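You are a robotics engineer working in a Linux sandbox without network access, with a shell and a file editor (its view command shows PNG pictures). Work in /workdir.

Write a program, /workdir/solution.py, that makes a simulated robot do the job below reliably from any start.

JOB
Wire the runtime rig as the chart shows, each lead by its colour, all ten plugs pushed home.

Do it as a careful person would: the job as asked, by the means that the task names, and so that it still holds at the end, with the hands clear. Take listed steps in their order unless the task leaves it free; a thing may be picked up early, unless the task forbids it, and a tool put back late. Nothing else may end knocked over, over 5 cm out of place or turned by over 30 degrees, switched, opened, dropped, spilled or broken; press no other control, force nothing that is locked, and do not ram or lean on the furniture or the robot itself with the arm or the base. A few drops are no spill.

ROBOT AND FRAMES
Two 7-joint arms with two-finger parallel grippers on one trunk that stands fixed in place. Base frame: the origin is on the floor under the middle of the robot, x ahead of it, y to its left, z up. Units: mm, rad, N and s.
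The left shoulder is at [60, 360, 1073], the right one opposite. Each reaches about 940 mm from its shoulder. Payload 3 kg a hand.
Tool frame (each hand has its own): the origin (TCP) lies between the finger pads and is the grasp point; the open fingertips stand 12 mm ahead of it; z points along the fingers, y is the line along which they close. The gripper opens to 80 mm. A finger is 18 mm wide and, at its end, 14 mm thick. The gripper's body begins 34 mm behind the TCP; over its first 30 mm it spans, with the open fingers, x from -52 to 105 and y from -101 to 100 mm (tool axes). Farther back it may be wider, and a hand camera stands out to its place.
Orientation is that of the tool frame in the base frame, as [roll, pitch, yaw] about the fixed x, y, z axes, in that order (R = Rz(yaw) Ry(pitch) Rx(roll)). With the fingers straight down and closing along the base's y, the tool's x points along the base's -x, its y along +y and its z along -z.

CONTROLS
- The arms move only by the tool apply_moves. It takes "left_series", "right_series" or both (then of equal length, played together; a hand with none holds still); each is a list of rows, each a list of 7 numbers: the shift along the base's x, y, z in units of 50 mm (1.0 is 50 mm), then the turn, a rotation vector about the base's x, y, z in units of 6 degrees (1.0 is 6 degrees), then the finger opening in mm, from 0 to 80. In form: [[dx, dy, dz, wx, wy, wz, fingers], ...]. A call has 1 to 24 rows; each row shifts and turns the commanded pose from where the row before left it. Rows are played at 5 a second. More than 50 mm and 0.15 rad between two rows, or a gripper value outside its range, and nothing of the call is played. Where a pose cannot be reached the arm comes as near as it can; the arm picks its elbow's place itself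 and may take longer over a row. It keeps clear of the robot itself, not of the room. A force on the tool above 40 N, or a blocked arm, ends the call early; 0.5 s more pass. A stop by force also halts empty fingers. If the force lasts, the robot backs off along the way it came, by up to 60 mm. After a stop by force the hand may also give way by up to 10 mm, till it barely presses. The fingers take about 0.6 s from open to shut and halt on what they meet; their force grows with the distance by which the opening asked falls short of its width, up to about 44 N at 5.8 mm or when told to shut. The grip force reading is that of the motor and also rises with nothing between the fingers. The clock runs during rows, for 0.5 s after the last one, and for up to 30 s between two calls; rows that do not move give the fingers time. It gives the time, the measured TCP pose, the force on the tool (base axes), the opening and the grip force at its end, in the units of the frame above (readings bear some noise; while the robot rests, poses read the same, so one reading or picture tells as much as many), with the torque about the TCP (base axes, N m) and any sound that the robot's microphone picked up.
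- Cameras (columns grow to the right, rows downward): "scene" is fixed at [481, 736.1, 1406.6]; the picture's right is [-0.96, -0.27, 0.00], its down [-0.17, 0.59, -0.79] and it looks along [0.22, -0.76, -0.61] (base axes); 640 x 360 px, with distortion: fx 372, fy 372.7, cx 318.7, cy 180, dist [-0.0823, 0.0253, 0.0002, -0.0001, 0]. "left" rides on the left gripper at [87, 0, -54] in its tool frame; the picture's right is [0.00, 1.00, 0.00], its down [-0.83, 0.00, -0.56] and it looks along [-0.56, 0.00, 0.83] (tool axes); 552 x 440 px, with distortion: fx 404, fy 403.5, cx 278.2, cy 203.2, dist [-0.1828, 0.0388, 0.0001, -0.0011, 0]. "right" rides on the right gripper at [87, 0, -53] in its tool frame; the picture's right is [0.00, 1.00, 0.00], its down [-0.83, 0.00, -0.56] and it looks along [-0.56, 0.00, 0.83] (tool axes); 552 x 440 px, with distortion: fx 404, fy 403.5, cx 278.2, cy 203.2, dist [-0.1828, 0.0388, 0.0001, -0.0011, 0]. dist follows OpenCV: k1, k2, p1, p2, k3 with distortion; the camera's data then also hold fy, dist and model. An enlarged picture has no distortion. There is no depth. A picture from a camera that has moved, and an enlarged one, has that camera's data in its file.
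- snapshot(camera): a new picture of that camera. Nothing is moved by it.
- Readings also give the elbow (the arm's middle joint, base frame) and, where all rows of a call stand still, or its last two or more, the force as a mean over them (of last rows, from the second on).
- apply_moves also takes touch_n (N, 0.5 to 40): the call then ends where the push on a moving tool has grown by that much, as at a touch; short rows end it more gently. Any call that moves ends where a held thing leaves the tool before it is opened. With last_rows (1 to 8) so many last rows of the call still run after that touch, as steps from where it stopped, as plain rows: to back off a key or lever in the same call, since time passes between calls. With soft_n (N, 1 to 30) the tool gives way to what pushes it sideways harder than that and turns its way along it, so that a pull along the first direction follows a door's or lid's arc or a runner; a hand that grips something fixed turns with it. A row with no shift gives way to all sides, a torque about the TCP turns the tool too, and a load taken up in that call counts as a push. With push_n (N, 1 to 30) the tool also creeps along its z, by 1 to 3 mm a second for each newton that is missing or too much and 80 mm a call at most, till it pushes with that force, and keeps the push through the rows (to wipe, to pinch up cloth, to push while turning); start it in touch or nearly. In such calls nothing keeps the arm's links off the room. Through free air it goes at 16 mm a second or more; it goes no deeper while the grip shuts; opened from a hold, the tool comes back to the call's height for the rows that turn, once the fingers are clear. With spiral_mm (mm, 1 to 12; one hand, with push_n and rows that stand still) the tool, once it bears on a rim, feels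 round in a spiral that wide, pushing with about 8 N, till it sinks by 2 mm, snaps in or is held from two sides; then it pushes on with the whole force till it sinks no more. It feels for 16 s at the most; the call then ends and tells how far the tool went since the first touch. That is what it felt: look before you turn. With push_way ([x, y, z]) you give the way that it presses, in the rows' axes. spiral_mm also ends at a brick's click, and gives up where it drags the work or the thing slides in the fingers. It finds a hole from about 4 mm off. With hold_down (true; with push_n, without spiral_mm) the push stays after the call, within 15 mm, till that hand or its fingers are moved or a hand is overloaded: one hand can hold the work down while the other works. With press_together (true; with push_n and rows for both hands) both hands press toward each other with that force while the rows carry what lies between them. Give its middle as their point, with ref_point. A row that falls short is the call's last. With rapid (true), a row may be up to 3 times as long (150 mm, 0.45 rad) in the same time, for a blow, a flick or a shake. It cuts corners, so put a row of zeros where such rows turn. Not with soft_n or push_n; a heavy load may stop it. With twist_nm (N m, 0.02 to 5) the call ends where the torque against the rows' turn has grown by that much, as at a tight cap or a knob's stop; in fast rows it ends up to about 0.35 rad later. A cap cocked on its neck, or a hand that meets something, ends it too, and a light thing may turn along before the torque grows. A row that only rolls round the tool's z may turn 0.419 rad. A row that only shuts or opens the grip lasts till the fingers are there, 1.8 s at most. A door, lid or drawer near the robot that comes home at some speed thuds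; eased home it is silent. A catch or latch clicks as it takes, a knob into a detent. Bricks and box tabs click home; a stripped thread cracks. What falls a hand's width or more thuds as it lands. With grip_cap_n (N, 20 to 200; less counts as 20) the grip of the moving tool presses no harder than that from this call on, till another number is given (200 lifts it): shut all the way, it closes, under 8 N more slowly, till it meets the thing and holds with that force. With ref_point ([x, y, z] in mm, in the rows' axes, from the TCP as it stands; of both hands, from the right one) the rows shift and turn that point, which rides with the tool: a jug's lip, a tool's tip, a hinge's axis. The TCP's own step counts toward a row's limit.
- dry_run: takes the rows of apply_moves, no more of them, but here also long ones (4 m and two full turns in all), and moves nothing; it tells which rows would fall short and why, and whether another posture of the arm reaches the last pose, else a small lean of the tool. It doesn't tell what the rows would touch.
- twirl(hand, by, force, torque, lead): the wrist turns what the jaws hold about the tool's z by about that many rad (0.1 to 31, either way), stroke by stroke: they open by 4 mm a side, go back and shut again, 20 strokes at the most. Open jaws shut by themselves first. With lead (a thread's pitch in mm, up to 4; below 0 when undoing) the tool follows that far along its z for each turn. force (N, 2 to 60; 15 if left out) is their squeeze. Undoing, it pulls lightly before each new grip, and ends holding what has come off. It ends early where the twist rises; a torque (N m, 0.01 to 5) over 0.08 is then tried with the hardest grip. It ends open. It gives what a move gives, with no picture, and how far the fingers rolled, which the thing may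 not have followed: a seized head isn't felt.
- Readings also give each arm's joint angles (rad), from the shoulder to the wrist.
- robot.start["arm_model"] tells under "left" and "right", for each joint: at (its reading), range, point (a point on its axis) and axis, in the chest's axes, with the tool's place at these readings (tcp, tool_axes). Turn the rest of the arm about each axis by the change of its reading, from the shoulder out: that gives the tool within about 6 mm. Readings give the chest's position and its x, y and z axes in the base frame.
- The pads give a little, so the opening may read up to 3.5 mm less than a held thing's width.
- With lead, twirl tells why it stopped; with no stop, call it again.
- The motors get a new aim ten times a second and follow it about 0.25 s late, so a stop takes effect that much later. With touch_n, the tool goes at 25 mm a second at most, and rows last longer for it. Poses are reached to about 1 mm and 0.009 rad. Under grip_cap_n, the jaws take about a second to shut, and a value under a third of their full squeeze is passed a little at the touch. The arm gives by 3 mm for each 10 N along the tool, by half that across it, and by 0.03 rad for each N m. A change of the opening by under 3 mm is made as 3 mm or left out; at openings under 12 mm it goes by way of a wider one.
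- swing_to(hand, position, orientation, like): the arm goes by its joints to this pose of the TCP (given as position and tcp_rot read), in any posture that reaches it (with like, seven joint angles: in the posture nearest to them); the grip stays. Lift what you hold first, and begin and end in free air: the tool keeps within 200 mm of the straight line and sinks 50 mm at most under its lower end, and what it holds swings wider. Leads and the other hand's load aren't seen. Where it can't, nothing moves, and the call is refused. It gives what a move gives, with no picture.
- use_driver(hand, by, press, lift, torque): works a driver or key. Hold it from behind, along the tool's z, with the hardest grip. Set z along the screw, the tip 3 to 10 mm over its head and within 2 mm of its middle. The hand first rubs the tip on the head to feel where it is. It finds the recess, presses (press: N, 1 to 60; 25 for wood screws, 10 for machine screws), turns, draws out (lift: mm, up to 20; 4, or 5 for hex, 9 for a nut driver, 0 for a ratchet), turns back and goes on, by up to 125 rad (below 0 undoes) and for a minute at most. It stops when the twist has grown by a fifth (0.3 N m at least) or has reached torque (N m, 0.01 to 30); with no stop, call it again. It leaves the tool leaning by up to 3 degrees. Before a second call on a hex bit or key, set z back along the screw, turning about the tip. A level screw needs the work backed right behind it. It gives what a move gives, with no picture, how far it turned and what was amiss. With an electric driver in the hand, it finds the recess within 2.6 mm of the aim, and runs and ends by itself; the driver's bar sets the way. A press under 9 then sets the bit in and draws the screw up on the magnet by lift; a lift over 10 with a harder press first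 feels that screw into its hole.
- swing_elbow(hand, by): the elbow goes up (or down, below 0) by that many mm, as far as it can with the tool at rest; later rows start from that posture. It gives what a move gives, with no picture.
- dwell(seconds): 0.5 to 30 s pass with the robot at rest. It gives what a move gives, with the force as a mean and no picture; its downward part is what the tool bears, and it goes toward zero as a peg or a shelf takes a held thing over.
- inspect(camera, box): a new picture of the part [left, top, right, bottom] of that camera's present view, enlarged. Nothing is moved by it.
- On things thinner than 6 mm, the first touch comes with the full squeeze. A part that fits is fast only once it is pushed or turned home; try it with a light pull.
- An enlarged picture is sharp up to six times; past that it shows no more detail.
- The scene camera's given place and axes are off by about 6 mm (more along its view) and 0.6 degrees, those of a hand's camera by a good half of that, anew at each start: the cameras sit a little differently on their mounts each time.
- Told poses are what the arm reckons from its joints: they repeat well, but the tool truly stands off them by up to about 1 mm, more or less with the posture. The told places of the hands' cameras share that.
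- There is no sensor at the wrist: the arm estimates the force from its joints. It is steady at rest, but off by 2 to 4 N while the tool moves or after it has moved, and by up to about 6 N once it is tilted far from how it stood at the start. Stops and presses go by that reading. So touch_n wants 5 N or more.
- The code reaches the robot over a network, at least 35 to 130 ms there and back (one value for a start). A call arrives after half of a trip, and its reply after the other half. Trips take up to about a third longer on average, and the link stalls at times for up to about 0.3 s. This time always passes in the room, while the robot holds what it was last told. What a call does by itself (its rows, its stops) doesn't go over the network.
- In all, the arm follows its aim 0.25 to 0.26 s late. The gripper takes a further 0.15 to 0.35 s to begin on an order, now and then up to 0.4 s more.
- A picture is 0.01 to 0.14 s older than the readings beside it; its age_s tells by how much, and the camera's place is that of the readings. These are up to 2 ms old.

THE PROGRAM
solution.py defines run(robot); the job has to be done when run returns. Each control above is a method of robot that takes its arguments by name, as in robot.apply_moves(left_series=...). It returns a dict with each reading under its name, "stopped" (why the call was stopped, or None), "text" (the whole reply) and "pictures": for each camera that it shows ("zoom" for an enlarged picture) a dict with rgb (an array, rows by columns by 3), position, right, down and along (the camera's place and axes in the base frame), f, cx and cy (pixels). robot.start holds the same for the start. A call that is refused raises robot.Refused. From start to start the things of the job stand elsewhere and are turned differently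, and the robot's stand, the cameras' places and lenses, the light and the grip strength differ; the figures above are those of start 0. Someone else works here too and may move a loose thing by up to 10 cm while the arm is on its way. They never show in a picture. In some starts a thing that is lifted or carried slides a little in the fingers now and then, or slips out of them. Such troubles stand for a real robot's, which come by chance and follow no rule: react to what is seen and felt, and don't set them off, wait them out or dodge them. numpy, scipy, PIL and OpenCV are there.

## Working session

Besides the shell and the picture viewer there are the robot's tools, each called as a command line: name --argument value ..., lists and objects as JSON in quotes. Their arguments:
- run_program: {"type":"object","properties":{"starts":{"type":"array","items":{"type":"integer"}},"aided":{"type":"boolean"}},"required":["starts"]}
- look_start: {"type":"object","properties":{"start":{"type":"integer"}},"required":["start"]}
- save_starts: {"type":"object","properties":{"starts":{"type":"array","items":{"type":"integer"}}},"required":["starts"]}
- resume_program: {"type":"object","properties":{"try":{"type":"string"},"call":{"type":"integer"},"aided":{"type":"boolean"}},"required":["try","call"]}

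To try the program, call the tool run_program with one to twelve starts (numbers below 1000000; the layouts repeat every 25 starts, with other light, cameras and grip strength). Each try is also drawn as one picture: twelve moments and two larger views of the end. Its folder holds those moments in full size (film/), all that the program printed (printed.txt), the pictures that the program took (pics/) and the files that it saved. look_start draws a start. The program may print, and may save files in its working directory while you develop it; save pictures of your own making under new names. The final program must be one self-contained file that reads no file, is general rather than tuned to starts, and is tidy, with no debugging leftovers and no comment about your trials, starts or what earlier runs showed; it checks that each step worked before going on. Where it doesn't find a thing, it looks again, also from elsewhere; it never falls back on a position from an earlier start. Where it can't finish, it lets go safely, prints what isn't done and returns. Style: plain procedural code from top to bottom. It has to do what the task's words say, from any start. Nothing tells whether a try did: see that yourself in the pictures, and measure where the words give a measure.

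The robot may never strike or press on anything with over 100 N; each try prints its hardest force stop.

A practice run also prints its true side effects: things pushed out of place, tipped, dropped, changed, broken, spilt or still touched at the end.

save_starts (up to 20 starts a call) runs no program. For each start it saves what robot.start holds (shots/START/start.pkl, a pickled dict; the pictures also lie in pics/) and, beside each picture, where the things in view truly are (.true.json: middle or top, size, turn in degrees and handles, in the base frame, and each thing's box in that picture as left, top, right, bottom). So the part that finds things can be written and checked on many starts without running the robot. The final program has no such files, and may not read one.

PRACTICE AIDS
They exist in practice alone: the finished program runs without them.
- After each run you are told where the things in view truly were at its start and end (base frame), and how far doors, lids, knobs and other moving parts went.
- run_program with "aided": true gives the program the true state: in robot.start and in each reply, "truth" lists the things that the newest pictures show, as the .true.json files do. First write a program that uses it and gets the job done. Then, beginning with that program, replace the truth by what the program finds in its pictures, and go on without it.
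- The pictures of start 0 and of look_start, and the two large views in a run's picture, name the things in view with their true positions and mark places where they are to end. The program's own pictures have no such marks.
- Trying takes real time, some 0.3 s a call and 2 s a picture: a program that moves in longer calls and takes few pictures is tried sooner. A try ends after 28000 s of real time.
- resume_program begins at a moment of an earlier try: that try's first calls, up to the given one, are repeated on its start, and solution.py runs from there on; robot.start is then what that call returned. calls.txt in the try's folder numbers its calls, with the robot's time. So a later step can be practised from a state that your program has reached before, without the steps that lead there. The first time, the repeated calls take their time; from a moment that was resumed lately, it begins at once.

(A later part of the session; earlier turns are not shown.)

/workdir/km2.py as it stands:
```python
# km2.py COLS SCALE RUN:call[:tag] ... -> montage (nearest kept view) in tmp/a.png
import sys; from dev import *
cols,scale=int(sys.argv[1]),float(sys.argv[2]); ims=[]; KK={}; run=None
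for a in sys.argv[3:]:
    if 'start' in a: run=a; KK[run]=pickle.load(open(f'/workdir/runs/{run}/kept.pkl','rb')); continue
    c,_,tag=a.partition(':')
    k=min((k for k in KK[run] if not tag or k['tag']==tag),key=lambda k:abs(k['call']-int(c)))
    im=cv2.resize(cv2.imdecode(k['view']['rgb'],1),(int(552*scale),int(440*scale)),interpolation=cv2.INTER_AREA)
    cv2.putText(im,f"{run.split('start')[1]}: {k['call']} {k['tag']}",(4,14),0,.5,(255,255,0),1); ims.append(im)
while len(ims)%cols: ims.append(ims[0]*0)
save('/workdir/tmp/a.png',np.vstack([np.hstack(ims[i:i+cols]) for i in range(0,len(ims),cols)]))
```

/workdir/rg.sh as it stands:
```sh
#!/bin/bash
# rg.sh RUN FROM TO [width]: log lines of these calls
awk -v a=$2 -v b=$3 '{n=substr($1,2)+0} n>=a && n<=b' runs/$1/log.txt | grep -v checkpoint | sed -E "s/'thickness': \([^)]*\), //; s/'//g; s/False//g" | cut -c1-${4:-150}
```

run_program --starts '[224,225,226,227,228,229,230,231,232,233,234,235]' --aided false

```text
start 224: the program ran to its end; ended at 544 s after 448 calls; force stops 0; side effects: none; picture: runs/028_start224/film.png
truly, at the start (base frame, mm): black lead middle [543.0, 166.0, 743.0]; black plug middle [645.0, 147.0, 746.0], turned -119.0 degrees; black plug middle [613.0, 89.0, 746.0], turned -119.0 degrees; red lead middle [586.0, 238.0, 743.0]; red plug middle [687.0, 261.0, 746.0], turned -96.0 degrees; red plug middle [680.0, 195.0, 746.0], turned -96.0 degrees; yellow lead middle [511.0, -31.0, 743.0]; yellow plug middle [592.0, 29.0, 746.0], turned -72.0 degrees; yellow plug middle [612.0, -34.0, 746.0], turned -72.0 degrees; green lead middle [479.0, -174.0, 742.0]; green plug middle [581.0, -165.0, 746.0], turned -104.0 degrees; green plug middle [565.0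, -229.0, 746.0], turned -104.0 degrees; white lead middle [568.0, -132.0, 744.0]; white plug middle [670.0, -115.0, 746.0], turned -105.0 degrees; white plug middle [653.0, -179.0, 746.0], turned -105.0 degrees; runtime logger middle [782.0, -284.0, 795.0], turned -91.0 degrees
truly, at the end (base frame, mm): black lead middle [643.0, 163.0, 767.0]; black plug middle [727.0, 261.0, 782.0], turned -90.0 degrees; black plug middle [729.0, 67.0, 782.0], turned -90.0 degrees; red lead middle [632.0, 163.0, 763.0]; red plug middle [728.0, 205.0, 782.0], turned -90.0 degrees; red plug middle [729.0, 121.0, 782.0], turned -90.0 degrees; yellow lead middle [631.0, -25.0, 764.0]; yellow plug middle [724.0, 13.0, 782.0], turned -90.0 degrees; yellow plug middle [723.0, -63.0, 782.0], turned -91.0 degrees; green lead middle [635.0, -188.0, 766.0]; green plug middle [726.0, -117.0, 782.0], turned -90.0 degrees; green plug middle [727.0, -257.0, 782.0], turned -90.0 degrees; white lead middle [638.0, -249.0, 767.0]; white plug middle [727.0, -171.0, 782.0], turned -90.0 degrees; white plug middle [728.0, -312.0, 782.0], turned -91.0 degrees; fume fan rotor middle [850.0, 534.0, 862.0], turned to 0.0 degrees (shut 0.0, open 360.0)
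truly, parts that move: fume fan rotor turns from 0 (shut) to 360 (open) degrees: 0 at the start, 0 to 0 on the way, 0 at the end

start 225: the program ran to its end; ended at 556 s after 474 calls; force stops 0; side effects: none; picture: runs/028_start225/film.png
truly, at the start (base frame, mm): black lead middle [557.0, 136.0, 744.0]; black plug middle [651.0, 181.0, 746.0], turned -81.0 degrees; black plug middle [658.0, 117.0, 746.0], turned -85.0 degrees; red lead middle [594.0, 327.0, 743.0]; red plug middle [697.0, 339.0, 746.0], turned -102.0 degrees; red plug middle [684.0, 274.0, 746.0], turned -102.0 degrees; yellow lead middle [613.0, 72.0, 743.0]; yellow plug middle [711.0, 52.0, 746.0], turned -120.0 degrees; yellow plug middle [678.0, -5.0, 746.0], turned -122.0 degrees; green lead middle [512.0, -197.0, 742.0]; green plug middle [614.0, -189.0, 746.0], turned -105.0 degrees; green plug middle [597.0, -253.0, 746.0], turned -105.0 degrees; white lead middle [591.0, -142.0, 743.0]; white plug middle [672.0, -93.0, 746.0], turned -67.0 degrees; white plug middle [698.0, -154.0, 746.0], turned -67.0 degrees; bench supply middle [850.0, 304.0, 795.0], turned -79.0 degrees
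truly, at the end (base frame, mm): black lead middle [679.0, 205.0, 767.0]; black plug middle [749.0, 313.0, 782.0], turned -79.0 degrees; black plug middle [779.0, 121.0, 782.0], turned -90.0 degrees; red lead middle [673.0, 204.0, 765.0]; red plug middle [760.0, 258.0, 782.0], turned -79.0 degrees; red plug middle [778.0, 175.0, 782.0], turned -90.0 degrees; yellow lead middle [682.0, 30.0, 766.0]; yellow plug middle [776.0, 67.0, 782.0], turned -90.0 degrees; yellow plug middle [775.0, -9.0, 782.0], turned -91.0 degrees; green lead middle [687.0, -137.0, 768.0]; green plug middle [778.0, -63.0, 782.0], turned -90.0 degrees; green plug middle [778.0, -212.0, 782.0], turned -91.0 degrees; white lead middle [689.0, -184.0, 766.0]; white plug middle [778.0, -117.0, 782.0], turned -90.0 degrees; white plug middle [778.0, -268.0, 782.0], turned -90.0 degrees; scrap tray middle [635.0, 675.0, 773.0], turned -90.0 degrees

start 226: the program ran to its end; ended at 804 s after 590 calls; force stops 0; side effects: none; picture: runs/028_start226/film.png
truly, at the start (base frame, mm): black lead middle [526.0, -21.0, 745.0]; black plug middle [616.0, 37.0, 746.0], turned -76.0 degrees; black plug middle [627.0, -30.0, 746.0], turned -74.0 degrees; red lead middle [526.0, 179.0, 743.0]; red plug middle [628.0, 197.0, 746.0], turned -98.0 degrees; red plug middle [619.0, 132.0, 746.0], turned -98.0 degrees; yellow lead middle [540.0, -101.0, 744.0]; yellow plug middle [638.0, -107.0, 746.0], turned -112.0 degrees; yellow plug middle [619.0, -168.0, 746.0], turned -113.0 degrees; green lead middle [527.0, -385.0, 743.0]; green plug middle [630.0, -386.0, 746.0], turned -110.0 degrees; green plug middle [608.0, -448.0, 746.0], turned -110.0 degrees; white lead middle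 [563.0, -214.0, 743.0]; white plug middle [665.0, -224.0, 746.0], turned -114.0 degrees; white plug middle [638.0, -284.0, 746.0], turned -114.0 degrees; runtime logger middle [774.0, -385.0, 795.0], turned -88.0 degrees
truly, at the end (base frame, mm): black lead middle [639.0, 53.0, 766.0]; black plug middle [715.0, 160.0, 782.0], turned -85.0 degrees; black plug middle [729.0, -33.0, 782.0], turned -90.0 degrees; red lead middle [629.0, 57.0, 761.0]; red plug middle [718.0, 105.0, 782.0], turned -86.0 degrees; red plug middle [729.0, 20.0, 782.0], turned -90.0 degrees; yellow lead middle [634.0, -116.0, 763.0]; yellow plug middle [725.0, -88.0, 783.0], turned -90.0 degrees; yellow plug middle [723.0, -163.0, 782.0], turned -90.0 degrees; green lead middle [685.0, -273.0, 769.0]; green plug middle [726.0, -217.0, 782.0], turned -90.0 degrees; green plug middle [727.0, -354.0, 782.0], turned -91.0 degrees; white lead middle [635.0, -340.0, 768.0]; white plug middle [726.0, -271.0, 782.0], turned -90.0 degrees; white plug middle [728.0, -410.0, 782.0], turned -91.0 degrees; fume fan middle [850.0, 430.0, 845.0], turned 180.0 degrees

start 227: the program ran to its end; ended at 677 s after 540 calls; force stops 0; side effects: none; picture: runs/028_start227/film.png
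truly, at the start (base frame, mm): black lead middle [634.0, 113.0, 745.0]; black plug middle [732.0, 156.0, 746.0], turned -86.0 degrees; black plug middle [731.0, 90.0, 746.0], turned -83.0 degrees; red lead middle [526.0, 191.0, 742.0]; red plug middle [618.0, 240.0, 746.0], turned -81.0 degrees; red plug middle [628.0, 175.0, 746.0], turned -81.0 degrees; yellow lead middle [573.0, 54.0, 744.0]; yellow plug middle [670.0, 32.0, 747.0], turned -124.0 degrees; yellow plug middle [644.0, -16.0, 746.0], turned -115.0 degrees; green lead middle [600.0, -235.0, 743.0]; green plug middle [699.0, -207.0, 746.0], turned -93.0 degrees; green plug middle [695.0, -273.0, 746.0], turned -93.0 degrees; white lead middle [585.0, -119.0, 743.0]; white plug middle [686.0, -103.0, 746.0], turned -100.0 degrees; white plug middle [675.0, -168.0, 746.0], turned -100.0 degrees; runtime logger middle [850.0, -232.0, 795.0], turned -90.0 degrees
truly, at the end (base frame, mm): black lead middle [681.0, 199.0, 771.0]; black plug middle [757.0, 304.0, 782.0], turned -81.0 degrees; black plug middle [779.0, 118.0, 782.0], turned -90.0 degrees; red lead middle [677.0, 199.0, 765.0]; red plug middle [765.0, 248.0, 782.0], turned -82.0 degrees; red plug middle [778.0, 172.0, 782.0], turned -90.0 degrees; yellow lead middle [683.0, 32.0, 762.0]; yellow plug middle [774.0, 64.0, 782.0], turned -90.0 degrees; yellow plug middle [775.0, -12.0, 782.0], turned -91.0 degrees; green lead middle [688.0, -139.0, 762.0]; green plug middle [777.0, -66.0, 782.0], turned -90.0 degrees; green plug middle [776.0, -204.0, 782.0], turned -89.0 degrees; white lead middle [696.0, -174.0, 763.0]; white plug middle [777.0, -120.0, 782.0], turned -90.0 degrees; white plug middle [777.0, -260.0, 782.0], turned -90.0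 degrees; bench supply middle [857.0, 291.0, 795.0], turned -82.0 degrees

start 228: the program ran to its end; ended at 620 s after 503 calls; force stops 0; side effects: none; picture: runs/028_start228/film.png
truly, at the start (base frame, mm): black lead middle [475.0, 88.0, 743.0]; black plug middle [578.0, 105.0, 746.0], turned -99.0 degrees; black plug middle [567.0, 40.0, 746.0], turned -99.0 degrees; red lead middle [484.0, 208.0, 743.0]; red plug middle [588.0, 210.0, 746.0], turned -107.0 degrees; red plug middle [568.0, 147.0, 746.0], turned -107.0 degrees; yellow lead middle [456.0, -81.0, 744.0]; yellow plug middle [538.0, -22.0, 746.0], turned -71.0 degrees; yellow plug middle [555.0, -78.0, 747.0], turned -72.0 degrees; green lead middle [456.0, -277.0, 743.0]; green plug middle [558.0, -286.0, 746.0], turned -114.0 degrees; green plug middle [532.0, -346.0, 746.0], turned -113.0 degrees; white lead middle [474.0, -138.0, 744.0]; white plug middle [573.0, -159.0, 746.0], turned -120.0 degrees; white plug middle [545.0, -211.0, 746.0], turned -119.0 degrees; runtime logger middle [713.0, -333.0, 795.0], turned -90.0 degrees
truly, at the end (base frame, mm): black lead middle [593.0, 114.0, 768.0]; black plug middle [678.0, 211.0, 782.0], turned -90.0 degrees; black plug middle [679.0, 18.0, 782.0], turned -91.0 degrees; red lead middle [583.0, 114.0, 764.0]; red plug middle [678.0, 155.0, 782.0], turned -90.0 degrees; red plug middle [679.0, 72.0, 782.0], turned -90.0 degrees; yellow lead middle [581.0, -75.0, 765.0]; yellow plug middle [673.0, -36.0, 782.0], turned -90.0 degrees; yellow plug middle [675.0, -112.0, 782.0], turned -90.0 degrees; green lead middle [589.0, -250.0, 765.0]; green plug middle [678.0, -166.0, 782.0], turned -89.0 degrees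; green plug middle [677.0, -304.0, 782.0], turned -90.0 degrees; white lead middle [591.0, -278.0, 761.0]; white plug middle [677.0, -220.0, 782.0], turned -90.0 degrees; white plug middle [677.0, -359.0, 782.0], turned -91.0 degrees; fume fan rotor middle [800.0, 484.0, 862.0], turned to 0.0 degrees (shut 0.0, open 360.0)
truly, parts that move: fume fan rotor turns from 0 (shut) to 360 (open) degrees: 0 at the start, 0 to 0 on the way, 0 at the end

start 229: the program ran to its end; ended at 632 s after 502 calls; force stops 0; side effects: none; picture: runs/028_start229/film.png
truly, at the start (base frame, mm): black lead middle [613.0, 57.0, 743.0]; black plug middle [703.0, 109.0, 746.0], turned -78.0 degrees; black plug middle [716.0, 45.0, 746.0], turned -78.0 degrees; red lead middle [632.0, 227.0, 743.0]; red plug middle [733.0, 252.0, 746.0], turned -94.0 degrees; red plug middle [727.0, 186.0, 746.0], turned -94.0 degrees; yellow lead middle [588.0, -103.0, 743.0]; yellow plug middle [676.0, -54.0, 746.0], turned -80.0 degrees; yellow plug middle [688.0, -119.0, 746.0], turned -80.0 degrees; green lead middle [555.0, -311.0, 743.0]; green plug middle [657.0, -323.0, 746.0], turned -115.0 degrees; green plug middle [629.0, -383.0, 746.0], turned -115.0 degrees; white lead middle [644.0, -259.0, 743.0]; white plug middle [738.0, -217.0, 746.0], turned -84.0 degrees; white plug middle [744.0, -283.0, 746.0], turned -84.0 degrees; runtime logger middle [850.0, -332.0, 795.0], turned -90.0 degrees
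truly, at the end (base frame, mm): black lead middle [693.0, 114.0, 767.0]; black plug middle [778.0, 210.0, 782.0], turned -89.0 degrees; black plug middle [779.0, 22.0, 782.0], turned -90.0 degrees; red lead middle [682.0, 115.0, 763.0]; red plug middle [777.0, 155.0, 782.0], turned -90.0 degrees; red plug middle [779.0, 76.0, 782.0], turned -90.0 degrees; yellow lead middle [682.0, -68.0, 764.0]; yellow plug middle [774.0, -32.0, 782.0], turned -91.0 degrees; yellow plug middle [775.0, -106.0, 782.0], turned -93.0 degrees; green lead middle [686.0, -235.0, 764.0]; green plug middle [774.0, -160.0, 782.0], turned -94.0 degrees; green plug middle [776.0, -305.0, 782.0], turned -90.0 degrees; white lead middle [697.0, -258.0, 767.0]; white plug middle [771.0, -214.0, 782.0], turned -93.0 degrees; white plug middle [777.0, -360.0, 782.0], turned -90.0 degrees; alcohol bottle middle [825.0, 565.0, 830.0], turned -80.0 degrees

start 230: the program ran to its end; ended at 626 s after 514 calls; force stops 0; side effects: none; picture: runs/028_start230/film.png
truly, at the start (base frame, mm): black lead middle [546.0, 151.0, 743.0]; black plug middle [649.0, 164.0, 746.0], turned -102.0 degrees; black plug middle [636.0, 99.0, 746.0], turned -102.0 degrees; red lead middle [540.0, 340.0, 743.0]; red plug middle [644.0, 333.0, 746.0], turned -113.0 degrees; red plug middle [619.0, 272.0, 746.0], turned -113.0 degrees; yellow lead middle [522.0, 0.0, 743.0]; yellow plug middle [606.0, 57.0, 746.0], turned -75.0 degrees; yellow plug middle [622.0, -7.0, 746.0], turned -75.0 degrees; green lead middle [577.0, -222.0, 743.0]; green plug middle [678.0, -240.0, 746.0], turned -119.0 degrees; green plug middle [645.0, -298.0, 746.0], turned -119.0 degrees; white lead middle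 [546.0, -131.0, 743.0]; white plug middle [632.0, -76.0, 746.0], turned -76.0 degrees; white plug middle [648.0, -140.0, 746.0], turned -76.0 degrees; runtime logger middle [800.0, -232.0, 795.0], turned -90.0 degrees
truly, at the end (base frame, mm): black lead middle [638.0, 214.0, 770.0]; black plug middle [716.0, 310.0, 782.0], turned -84.0 degrees; black plug middle [729.0, 115.0, 782.0], turned -90.0 degrees; red lead middle [629.0, 206.0, 764.0]; red plug middle [722.0, 255.0, 782.0], turned -84.0 degrees; red plug middle [728.0, 169.0, 782.0], turned -90.0 degrees; yellow lead middle [631.0, 23.0, 764.0]; yellow plug middle [726.0, 61.0, 782.0], turned -89.0 degrees; yellow plug middle [723.0, -13.0, 782.0], turned -90.0 degrees; green lead middle [635.0, -138.0, 764.0]; green plug middle [726.0, -67.0, 782.0], turned -90.0 degrees; green plug middle [727.0, -204.0, 782.0], turned -90.0 degrees; white lead middle [646.0, -175.0, 765.0]; white plug middle [726.0, -121.0, 782.0], turned -90.0 degrees; white plug middle [727.0, -259.0, 782.0], turned -91.0 degrees; bench supply middle [815.0, 293.0, 795.0], turned -84.0 degrees

start 231: the program ran to its end; ended at 734 s after 551 calls; force stops 0; side effects: none; picture: runs/028_start231/film.png
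truly, at the start (base frame, mm): black lead middle [611.0, 108.0, 743.0]; black plug middle [714.0, 121.0, 746.0], turned -102.0 degrees; black plug middle [701.0, 56.0, 746.0], turned -102.0 degrees; red lead middle [572.0, 195.0, 744.0]; red plug middle [674.0, 175.0, 746.0], turned -120.0 degrees; red plug middle [640.0, 116.0, 747.0], turned -120.0 degrees; yellow lead middle [557.0, -43.0, 744.0]; yellow plug middle [647.0, 5.0, 746.0], turned -78.0 degrees; yellow plug middle [655.0, -53.0, 746.0], turned -78.0 degrees; green lead middle [578.0, -308.0, 743.0]; green plug middle [653.0, -238.0, 746.0], turned -65.0 degrees; green plug middle [680.0, -298.0, 746.0], turned -65.0 degrees; white lead middle [630.0, -53.0, 743.0]; white plug middle [723.0, -12.0, 746.0], turned -85.0 degrees; white plug middle [729.0, -78.0, 746.0], turned -84.0 degrees; bench supply middle [875.0, 233.0, 795.0], turned -90.0 degrees
truly, at the end (base frame, mm): black lead middle [693.0, 163.0, 767.0]; black plug middle [777.0, 261.0, 782.0], turned -90.0 degrees; black plug middle [778.0, 68.0, 782.0], turned -90.0 degrees; red lead middle [682.0, 165.0, 762.0]; red plug middle [777.0, 205.0, 782.0], turned -90.0 degrees; red plug middle [778.0, 122.0, 782.0], turned -90.0 degrees; yellow lead middle [680.0, -30.0, 759.0]; yellow plug middle [774.0, 14.0, 782.0], turned -89.0 degrees; yellow plug middle [766.0, -73.0, 781.0], turned -88.0 degrees; green lead middle [679.0, -186.0, 767.0]; green plug middle [772.0, -127.0, 782.0], turned -87.0 degrees; green plug middle [773.0, -248.0, 781.0], turned -99.0 degrees; white lead middle [677.0, -248.0, 766.0]; white plug middle [774.0, -181.0, 782.0], turned -87.0 degrees; white plug middle [765.0, -304.0, 782.0], turned -99.0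 degrees; fume fan middle [900.0, 530.0, 845.0], turned 180.0 degrees

start 232: the program ran to its end; ended at 543 s after 462 calls; force stops 1, the hardest at 40 N; side effects: none; picture: runs/028_start232/film.png
truly, at the start (base frame, mm): black lead middle [581.0, 145.0, 744.0]; black plug middle [669.0, 200.0, 746.0], turned -77.0 degrees; black plug middle [684.0, 135.0, 746.0], turned -76.0 degrees; red lead middle [593.0, 332.0, 743.0]; red plug middle [697.0, 341.0, 746.0], turned -103.0 degrees; red plug middle [681.0, 277.0, 746.0], turned -103.0 degrees; yellow lead middle [570.0, 80.0, 744.0]; yellow plug middle [669.0, 60.0, 746.0], turned -120.0 degrees; yellow plug middle [635.0, 3.0, 746.0], turned -121.0 degrees; green lead middle [524.0, -246.0, 742.0]; green plug middle [602.0, -178.0, 746.0], turned -68.0 degrees; green plug middle [627.0, -240.0, 746.0], turned -68.0 degrees; white lead middle [607.0, -89.0, 743.0]; white plug middle [707.0, -66.0, 746.0], turned -96.0 degrees; white plug middle [700.0, -132.0, 746.0], turned -96.0 degrees; runtime logger middle [850.0, -232.0, 795.0], turned -90.0 degrees
truly, at the end (base frame, mm): black lead middle [694.0, 207.0, 767.0]; black plug middle [777.0, 311.0, 782.0], turned -89.0 degrees; black plug middle [778.0, 118.0, 782.0], turned -90.0 degrees; red lead middle [685.0, 213.0, 760.0]; red plug middle [778.0, 255.0, 782.0], turned -90.0 degrees; red plug middle [779.0, 171.0, 782.0], turned -90.0 degrees; yellow lead middle [707.0, 69.0, 766.0]; yellow plug middle [775.0, 63.0, 782.0], turned -89.0 degrees; yellow plug middle [776.0, -13.0, 782.0], turned -92.0 degrees; green lead middle [686.0, -137.0, 766.0]; green plug middle [778.0, -68.0, 782.0], turned -90.0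 degrees; green plug middle [777.0, -205.0, 782.0], turned -90.0 degrees; white lead middle [686.0, -192.0, 765.0]; white plug middle [777.0, -122.0, 782.0], turned -90.0 degrees; white plug middle [777.0, -261.0, 782.0], turned -90.0 degrees; bench supply middle [875.0, 283.0, 795.0], turned -90.0 degrees

start 233: the program ran to its end; ended at 912 s after 640 calls; force stops 0; side effects: none; picture: runs/028_start233/film.png
truly, at the start (base frame, mm): black lead middle [471.0, 122.0, 743.0]; black plug middle [558.0, 178.0, 746.0], turned -76.0 degrees; black plug middle [574.0, 114.0, 746.0], turned -76.0 degrees; red lead middle [474.0, 304.0, 743.0]; red plug middle [578.0, 300.0, 746.0], turned -111.0 degrees; red plug middle [554.0, 238.0, 746.0], turned -111.0 degrees; yellow lead middle [514.0, 15.0, 743.0]; yellow plug middle [604.0, 61.0, 746.0], turned -82.0 degrees; yellow plug middle [613.0, -4.0, 746.0], turned -82.0 degrees; green lead middle [470.0, -251.0, 743.0]; green plug middle [543.0, -179.0, 746.0], turned -64.0 degrees; green plug middle [572.0, -239.0, 746.0], turned -64.0 degrees; white lead middle [408.0, 38.0, 741.0]; white plug middle [510.0, 27.0, 746.0], turned -116.0 degrees; white plug middle [482.0, -33.0, 746.0], turned -115.0 degrees; runtime logger middle [750.0, -232.0, 795.0], turned -90.0 degrees
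truly, at the end (base frame, mm): black lead middle [593.0, 215.0, 767.0]; black plug middle [678.0, 311.0, 782.0], turned -90.0 degrees; black plug middle [679.0, 121.0, 782.0], turned -90.0 degrees; red lead middle [583.0, 214.0, 763.0]; red plug middle [678.0, 255.0, 782.0], turned -90.0 degrees; red plug middle [679.0, 174.0, 782.0], turned -90.0 degrees; yellow lead middle [582.0, 26.0, 763.0]; yellow plug middle [675.0, 66.0, 782.0], turned -89.0 degrees; yellow plug middle [675.0, -12.0, 781.0], turned -90.0 degrees; green lead middle [622.0, -110.0, 772.0]; green plug middle [676.0, -65.0, 782.0], turned -91.0 degrees; green plug middle [677.0, -203.0, 782.0], turned -91.0 degrees; white lead middle [586.0, -190.0, 764.0]; white plug middle [676.0, -120.0, 782.0], turned -90.0 degrees; white plug middle [678.0, -259.0, 782.0], turned -90.0 degrees; bench supply middle [775.0, 283.0, 795.0], turned -90.0 degrees

start 234: the program ran to its end; ended at 526 s after 446 calls; force stops 0; side effects: none; picture: runs/028_start234/film.png
truly, at the start (base frame, mm): black lead middle [586.0, 114.0, 743.0]; black plug middle [658.0, 188.0, 746.0], turned -63.0 degrees; black plug middle [688.0, 130.0, 746.0], turned -63.0 degrees; red lead middle [609.0, 317.0, 743.0]; red plug middle [713.0, 312.0, 746.0], turned -111.0 degrees; red plug middle [689.0, 251.0, 746.0], turned -111.0 degrees; yellow lead middle [609.0, 1.0, 743.0]; yellow plug middle [698.0, 48.0, 746.0], turned -82.0 degrees; yellow plug middle [708.0, -17.0, 746.0], turned -82.0 degrees; green lead middle [515.0, -190.0, 742.0]; green plug middle [614.0, -164.0, 746.0], turned -94.0 degrees; green plug middle [610.0, -229.0, 746.0], turned -94.0 degrees; white lead middle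 [623.0, -123.0, 743.0]; white plug middle [724.0, -109.0, 746.0], turned -100.0 degrees; white plug middle [713.0, -174.0, 746.0], turned -100.0 degrees; runtime logger middle [850.0, -232.0, 795.0], turned -90.0 degrees
truly, at the end (base frame, mm): black lead middle [682.0, 208.0, 769.0]; black plug middle [759.0, 302.0, 782.0], turned -74.0 degrees; black plug middle [779.0, 120.0, 782.0], turned -90.0 degrees; red lead middle [681.0, 199.0, 763.0]; red plug middle [774.0, 248.0, 782.0], turned -74.0 degrees; red plug middle [779.0, 174.0, 782.0], turned -90.0 degrees; yellow lead middle [681.0, 27.0, 763.0]; yellow plug middle [774.0, 66.0, 782.0], turned -90.0 degrees; yellow plug middle [775.0, -13.0, 782.0], turned -90.0 degrees; green lead middle [685.0, -135.0, 768.0]; green plug middle [777.0, -67.0, 782.0], turned -90.0 degrees; green plug middle [778.0, -204.0, 782.0], turned -90.0 degrees; white lead middle [686.0, -189.0, 765.0]; white plug middle [776.0, -121.0, 782.0], turned -90.0 degrees; white plug middle [778.0, -260.0, 782.0], turned -90.0 degrees; bench supply middle [860.0, 302.0, 795.0], turned -74.0 degrees

start 235: the program ran to its end; ended at 600 s after 485 calls; force stops 0; side effects: none; picture: runs/028_start235/film.png
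truly, at the start (base frame, mm): black lead middle [485.0, 182.0, 743.0]; black plug middle [589.0, 185.0, 746.0], turned -107.0 degrees; black plug middle [569.0, 122.0, 746.0], turned -107.0 degrees; red lead middle [489.0, 307.0, 743.0]; red plug middle [593.0, 301.0, 746.0], turned -112.0 degrees; red plug middle [568.0, 239.0, 746.0], turned -112.0 degrees; yellow lead middle [521.0, -8.0, 743.0]; yellow plug middle [613.0, 32.0, 746.0], turned -85.0 degrees; yellow plug middle [618.0, -33.0, 746.0], turned -85.0 degrees; green lead middle [518.0, -179.0, 743.0]; green plug middle [620.0, -192.0, 746.0], turned -116.0 degrees; green plug middle [591.0, -251.0, 746.0], turned -116.0 degrees; white lead middle [446.0, -102.0, 743.0]; white plug middle [540.0, -61.0, 746.0], turned -85.0 degrees; white plug middle [546.0, -126.0, 746.0], turned -87.0 degrees; runtime logger middle [750.0, -232.0, 795.0], turned -90.0 degrees
truly, at the end (base frame, mm): black lead middle [594.0, 214.0, 767.0]; black plug middle [678.0, 311.0, 782.0], turned -90.0 degrees; black plug middle [678.0, 118.0, 782.0], turned -90.0 degrees; red lead middle [582.0, 214.0, 762.0]; red plug middle [677.0, 255.0, 782.0], turned -90.0 degrees; red plug middle [678.0, 172.0, 782.0], turned -90.0 degrees; yellow lead middle [582.0, 27.0, 764.0]; yellow plug middle [676.0, 64.0, 782.0], turned -89.0 degrees; yellow plug middle [674.0, -12.0, 782.0], turned -91.0 degrees; green lead middle [586.0, -140.0, 766.0]; green plug middle [676.0, -66.0, 782.0], turned -90.0 degrees; green plug middle [678.0, -204.0, 782.0], turned -90.0 degrees; white lead middle [585.0, -188.0, 764.0]; white plug middle [676.0, -120.0, 782.0], turned -90.0 degrees; white plug middle [677.0, -259.0, 782.0], turned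 -91.0 degrees; bench supply middle [775.0, 283.0, 795.0], turned -90.0 degrees
```

```bash
cd /workdir; python3 ev.py '028*'; cat runs/028*/printed.txt | head; grep -h "!!" runs/028*/log.txt | cut -c1-200; for s in 224 225 226 227 228 229 230 231 232 233 234 235; do echo -n "$s snaps: "; grep -c "push.* True \(False\|True\)" runs/028_start$s/log.txt | tr '\n' ' '; grep "seated" runs/028_start$s/log.txt | tail -10 | awk '{printf "%s/%s ", $(NF-2), $(NF-1)}'; echo; done
```

```text
028:224 Sb r r b b y y w w <g g 
028:225 r r b <b y y w w <g g 
028:226 r r b b y Ry(284) Ty(299) Ry~(318) Sy?X(325) Sy#X(351) Ty(367) y w w g Rg~(525) Sg g 
028:227 Sb r r b <b y Ty(239) <y Sg w X(341) X(353) Tw(368) SwX(382) w g Rg~(491) g 
028:228 r r b b y y w Tw(364) *X(386) w g g 
028:229 Sb r r b b y y w w g Rg~(406) Tg(421) Tg(436) Sg< g 
028:230 Sb r r b Tb(184) <b y y Sg w w g Rg~(464) g 
028:231 Sb Sb r <r b b y y w Rw(330) w Tg(395) g Rg~(461) Tg(476) pg 
028:232 * r r b <b X(231) y y w w g g 
028:233 r r b b y y w Tw(324) w Tg(383) <g Tg(438) Tg(453) Tg(468) Sg#<X(491) Sg<X(517) Tg(539) * Sg?X(552) Tg(574) g 
028:234 r r b ~X(166) Tb(181) b y y w w <g g 
028:235 Sb r r b b y y Sg w w g Tg(437) g 
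[381] !! STOP swing_to stopped (right hand): the arm was blocked (forearm on something outside); the commanded pose is now the measured one
[26] !! STOP apply_moves stopped in row 1 (right hand): the force on the tool passed its limit at 40 N (the readings are from after the stop); th
[541] !! heard: thud
224 snaps: 10 0.93/-0.2 0.8/0.9 0.76/1.0 0.91/-0.5 0.87/1.8 0.85/0.7 0.92/0.6 0.79/2.0 0.81/0.6 0.93/1.7 
225 snaps: 10 0.92/-0.5 0.81/0.3 0.77/-0.0 0.9/-0.1 0.87/0.8 0.87/2.3 0.92/0.7 0.79/-0.7 0.85/1.4 0.91/0.7 
226 snaps: 10 0.92/-0.3 0.8/1.4 0.75/0.9 0.89/0.3 0.86/1.7 0.83/0.8 0.91/0.8 0.75/0.1 0.82/1.8 0.92/0.6 
227 snaps: 10 0.92/-0.5 0.8/1.0 0.76/-0.3 0.92/-0.1 0.84/0.9 0.84/1.5 0.92/0.9 0.79/0.7 0.87/1.3 0.92/0.7 
228 snaps: 10 0.92/0.2 0.79/1.6 0.74/0.5 0.9/0.4 0.87/1.0 0.83/0.9 0.91/0.8 0.77/1.2 0.79/1.0 0.92/0.7 
229 snaps: 10 0.92/0.1 0.8/1.9 0.74/-0.4 0.92/1.2 0.84/1.8 0.85/0.8 0.9/0.8 0.78/0.7 0.82/1.5 0.93/0.8 
230 snaps: 10 0.92/0.0 0.78/2.0 0.75/0.9 0.91/0.8 0.86/2.3 0.85/1.5 0.92/0.9 0.75/-0.3 0.82/0.9 0.91/0.5 
231 snaps: 10 0.92/-0.1 0.73/1.7 0.8/0.9 0.87/1.0 0.86/1.5 0.84/0.9 0.91/1.0 0.74/0.9 0.79/2.1 0.91/1.6 
232 snaps: 10 0.9/-0.2 0.77/0.4 0.74/-0.6 0.91/1.0 0.86/1.2 0.82/1.1 0.91/1.8 0.74/0.0 0.79/1.0 0.92/2.1 
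233 snaps: 10 0.92/-0.6 0.77/1.3 0.76/0.2 0.9/0.0 0.86/2.2 0.87/0.9 0.92/1.1 0.8/0.2 0.83/0.8 0.94/0.7 
234 snaps: 10 0.91/-0.4 0.79/0.7 0.78/-0.3 0.9/0.8 0.86/1.2 0.86/0.8 0.91/0.8 0.78/1.1 0.87/1.4 0.91/0.4 
235 snaps: 10 0.92/-0.1 0.79/0.6 0.75/0.5 0.93/1.0 0.87/2.3 0.87/1.7 0.93/1.6 0.79/0.8 0.83/1.1 0.93/0.5 
```

View /workdir/runs/028_start231/film.png

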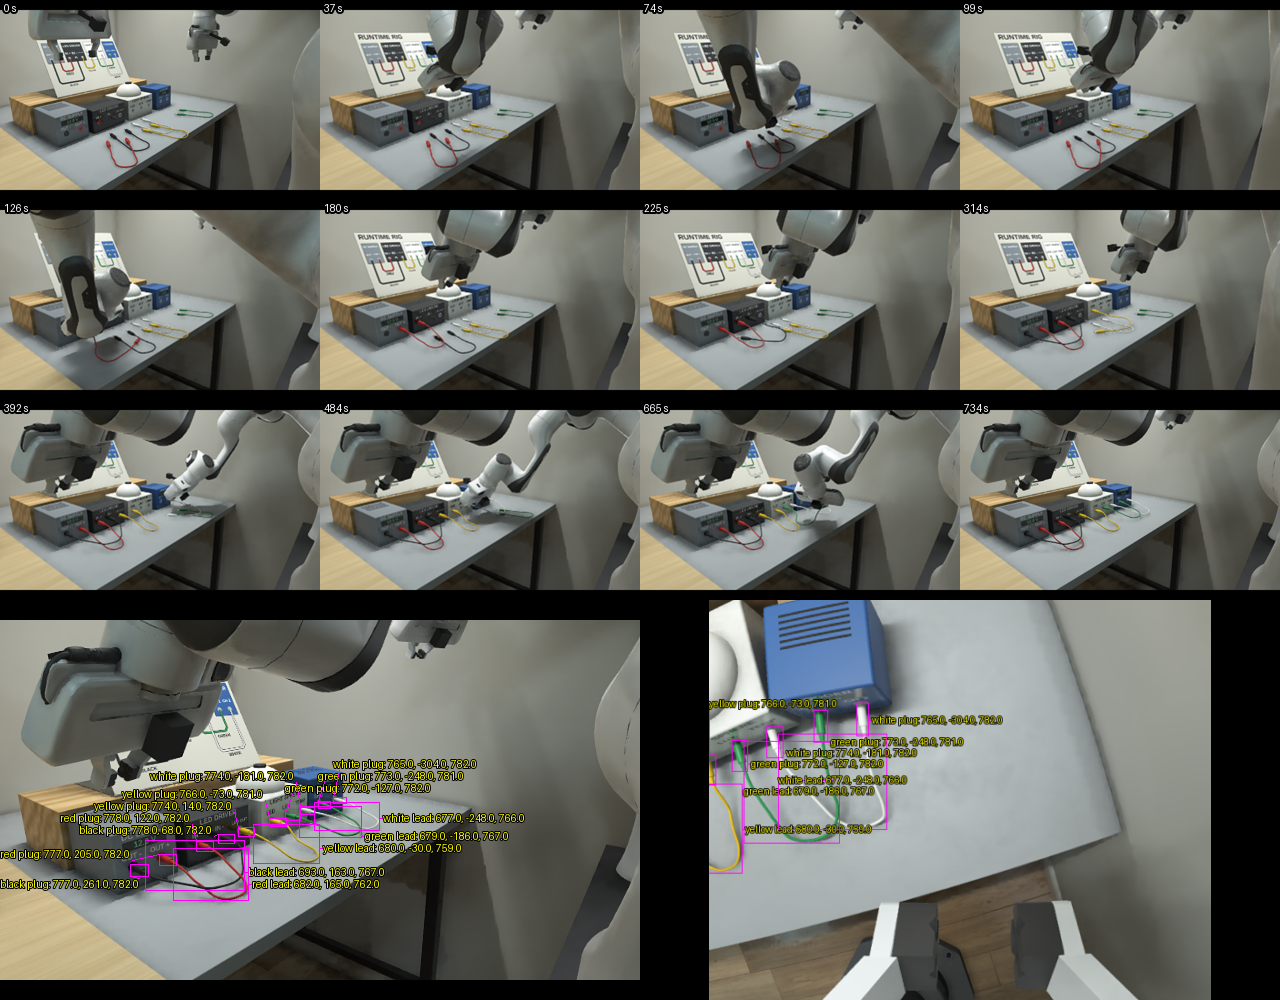

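```bash
cd /workdir; ./rg.sh 028_start228 345 392 230; echo; ./rg.sh 028_start232 0 45 200; echo; ./rg.sh 028_start233 436 560 200 | grep -v "push\|plan "
```

```text
[345]   push 6.4 F 11.3 [-11.3 -1.7 -0.1] [ 6.4 -0.  0.3]   0
[346]   push 7.2 F 15.4 [-15.4 -3.1  0.4] [7.2 0.2 0.2]   0
[347]   push 10.3 F 12.2 [-12.2 -2.1 -1.8] [10.3 -0.  0.4] True  0
[349] left [-0.4, -0.1, -3.6]
[349] PLUGGED white (logger, CH 2) 411.9
[353] seek white -152 [[547.6, -102.4, 88.6, 77.9]] true []
[353] plan white (sphere, TEMP) 0.0 [[547.6, -102.4, 88.6, 77.9]] {tilt: 0.77, back: 23.0, skew: -0.17, opening: 26.84, cost: 45.29, roll: 0.0, hand: right}
[353] DRAG white [[547.6, -102.4, 88.6, 77.9]] {tilt: 0.0, back: 62.0, skew: 3.14, opening: 23.5, cost: 8.84, pull: [-27.0, -53.0], hand: right}
[358] down [-0.2 0.2 -0.3] [0.7, -1.8, -0.1] 
[360] shut 2.8 [0.5, -1.7, -0.2] 0.0
[361] dragged [-27.9 -53.3  5.5] 
[364] MISS
[368] seek white -102 [[521.4, -159.1, 91.8, 69.0]] true []
[368] plan white (sphere, TEMP) 0.0 [[521.4, -159.1, 91.8, 69.0]] {tilt: 0.77, back: 23.0, skew: -0.17, opening: 26.84, cost: 1.41, roll: 0.0, hand: right}
[372] close [[521.4, -159.2, 91.1, 71.8]] true []
[372] replan {tilt: 0.77, back: 23.0, skew: -0.17, opening: 26.84, cost: 1.61, roll: 0.0, hand: right}
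[375] down [ 0.4 -0.4 -0.2] [0.5, -0.3, -1.8] 
[377] shut 10.1 [0.6, -0.4, -1.2] 0.0
[380] foreign 0.0 []
[381] !! STOP swing_to stopped (right hand): the arm was blocked (forearm on something outside); the commanded pose is now the measured one
[381] travel blocked right [ 615.3 -221.8 815. ] [ 547.4 -160.5 796.9]
[386] MISS
[391] seek white -159 [[523.9, -158.1, 85.2, 63.8]] true []
[391] plan white (sphere, TEMP) 0.0 [[523.9, -158.1, 85.2, 63.8]] {tilt: 0.66, back: 23.0, skew: -0.17, opening: 26.84, cost: 6.75, roll: 0.0, hand: right}

[2] faces {supply: (([787.8, 280.6,  0. ]), (0.9104243801737884)), driver: (([789.6, 115.6,  0. ]), (0.8637195001754263))}
[4] faces {sphere: (([764.1, -66.6, -0. ]), (0.8691736630821411)), logger: (([ 784.7, -233.4,  0. ]), (0.8928278389040538))}
[14] pad right -1 0.97 [-0. -2.1 4. ]
[14] pad right 1 0.89 [ 0. -0.7 4.6]
[14] pad right -1 0.97 [-0. -2.5 4.6]
[14] pad right 1 0.98 [-0. -0.6 5.2]
[14] pad left -1 0.69 [-0. -4.5 1. ]
[14] pad left 1 0.95 [-0.  1.7 4.9]
[14] pad left -1 0.98 [-0. -4.2 4.3]
[14] pad left 1 0.97 [-0.  1.9 4.7]
[14] pad right -1 0.96 [ 0.  0.1 -0.1]
[14] pad right 1 0.89 [ 0. -0.1 -0.4]
[14] pad right -1 0.97 [-0. -0.2 0.5]
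[14] pad right 1 0.98 [ 0. -0.1 0.2]
[14] pad left -1 0.69 [ 0. -0.2 -3.2]
[14] pad left 1 0.95 [-0. -0.3 0.1]
[14] pad left -1 0.98 [0. 0.2 0.1]
[14] pad left 1 0.97 [ 0. -0.1 -0.1]
[14] calibrated 37 1.51 {supply: ([791.6, 282.3, -0.2]), driver: ([790.8, 117.2, -0.3]), sphere: ([770. , -63.7, -3. ]), logger: ([ 789.6, -232.5,  -0.2])}
[19]   back -2.3 F -0.4
[20]   back -1.7 F 1.4
[21]   back -1.5 F 5.9
[22]   back -1.2 F 9.2
[23]   back -0.9 F 11.9
[24]   back -0.7 F 15.2
[25]   back 1.1 F 16.7
[26] !! STOP apply_moves stopped in row 1 (right hand): the force on the tool passed its limit at 40 N (the readings are from after the stop); th
[26]   back 3.0 F 1.6
[29] BACKED sphere [772.3 -64.2 -2.3] []
[33]   back -2.3 F 0.8
[34]   back -1.0 F 0.6
[35]   back -0.2 F 4.3
[36]   back -0.1 F 6.4
[37]   back 0.3 F 12.3
[38]   back 0.5 F 15.7
[39]   back 1.9 F 13.9
[40]   back 3.9 F 13.3
[41]   back 5.4 F 12.9
[42]   back 6.3 F 13.7
[43]   back 8.3 F 14.5
[44]   back 9.4 F 14.7
[45]   back 12.0 F 13.5

[438] MISS
[442] seek green -120 [[547.2, -200.8, 79.8, 80.0]] true []
[442] DRAG green [[547.2, -200.8, 79.8, 80.0]] {tilt: 0.0, back: 152.0, skew: 3.14, opening: 23.5, cost: 10.28, pull: [59.0, 13.0], hand: right}
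[447] down [-0.4 0.3 0.4] [-0.5, 0.4, 1.7] 
[449] shut 2.3 [-0.1, 1.0, 1.9] 0.4
[450] dragged [58.3 13.1 4.8] 
[453] MISS
[457] seek green -201 [[571.2, -191.5, 66.0, 89.2]] true []
[457] DRAG green [[571.2, -191.5, 66.0, 89.2]] {tilt: 0.0, back: 77.0, skew: -0.35, opening: 30.76, cost: 8.67, pull: [-64.0, -49.0], hand: right}
[462] down [ 0.4 -0.1 -0.3] [-0.2, 1.5, 2.2] 
[464] shut 2.5 [-0.2, 1.5, 2.2] -0.1
[465] dragged [-62.1 -49.3  7.2] 
[468] MISS
[475] seek green -192 [[515.7, -252.8, 100.2, 87.5]] true []
[475] SHIFT green [[515.7, -252.8, 100.2, 87.5]] {tilt: 0.0, back: 15.0, skew: 3.14, opening: 23.5, cost: 5.78, hand: right, aim: [555.0, -266.0, 753.0]}
[478] close [[515.9, -249.8, 100.1, 77.7]] true []
[481] down [-0.5 0.3 -0.2] [-0.4, 1.0, 2.1] 
[483] shut 9.9 [-0.4, 1.1, 2.1] -0.1
[486] foreign 0.0 [np.int32(19)]
[488] DRAW 20
[491] MISS
[501] seek green -253 [[522.4, -273.8, 105.9, 87.4]] true []
[501] SHIFT green [[522.4, -273.8, 105.9, 87.4]] {tilt: 0.0, back: 36.0, skew: 3.14, opening: 23.5, cost: 7.06, hand: right, aim: [534.0, -266.0, 753.0]}
[504] close [[522.1, -271.0, 106.0, 79.7]] true []
[507] down [-0.2 0.2 0.7] [-0.1, 1.2, 3.3] 
[509] shut 9.9 [-0.3, 0.9, 3.0] 0.5
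[512] foreign 0.0 [np.int32(18)]
[514] DRAW 20
[517] MISS
[528] seek green -274 [[530.1, -289.6, 115.8, 91.2]] true []
[528] DRAG green [[530.1, -289.6, 115.8, 91.2]] {tilt: 0.0, back: 107.0, skew: 3.14, opening: 23.5, cost: 11.09, pull: [27.0, -30.0], hand: right}
[533] down [0.3 0.5 0.3] [-0.4, 0.2, 2.0] 
[535] shut 2.8 [-0.2, 0.3, 2.1] 0.4
[536] dragged [ 26.9 -30.  5.5] 
[539] MISS
[541] !! heard: thud
[549] seek green -290 [[550.6, -263.8, -97.7, 70.3]] true []
[549] SHIFT green [[550.6, -263.8, -97.7, 70.3]] {tilt: 0.0, back: 15.0, skew: -0.35, opening: 30.76, cost: 14.85, hand: right, aim: [555.0, -98.0, 753.0]}
[552] close [] true []
[552] MISS
```

```bash
cd /workdir; python3 km2.py 4 0.7 028_start233 379:seek 395 434:seek 437 442:seek 457:seek 475:seek 478:close 485:lifted 501:seek 504:close 511:lifted 528:seek 537:dragged 549:seek 552:close 560:seek 572:dragged 580:seek 630:final; cat runs/028_start233/calls.txt | sed -n 533,545p | cut -c1-250; cat runs/028_start232/calls.txt | sed -n 20,29p | cut -c1-330;  cat runs/028_start228/calls.txt | sed -n 378,384p | cut -c1-400
```

```text
533 749.1 s apply_moves
534 750.0 s apply_moves
535 751.6 s apply_moves
536 754.0 s apply_moves
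537 754.1 s snapshot
538 755.8 s apply_moves
539 757.0 s apply_moves
540 760.2 s swing_to
541 761.5 s swing_to
542 762.8 s swing_to
543 762.9 s snapshot
544 764.3 s swing_to
545 765.5 s swing_to
20 44.2 s apply_moves
21 45.0 s apply_moves
22 45.9 s apply_moves
23 46.7 s apply_moves
24 47.5 s apply_moves
25 48.2 s apply_moves
26 49.5 s apply_moves
27 50.9 s apply_moves
28 52.7 s swing_to
29 52.8 s snapshot
378 459.8 s apply_moves
379 459.9 s snapshot
380 460.0 s snapshot
381 462.6 s swing_to
382 464.0 s swing_to
383 465.4 s apply_moves
384 466.8 s apply_moves
```

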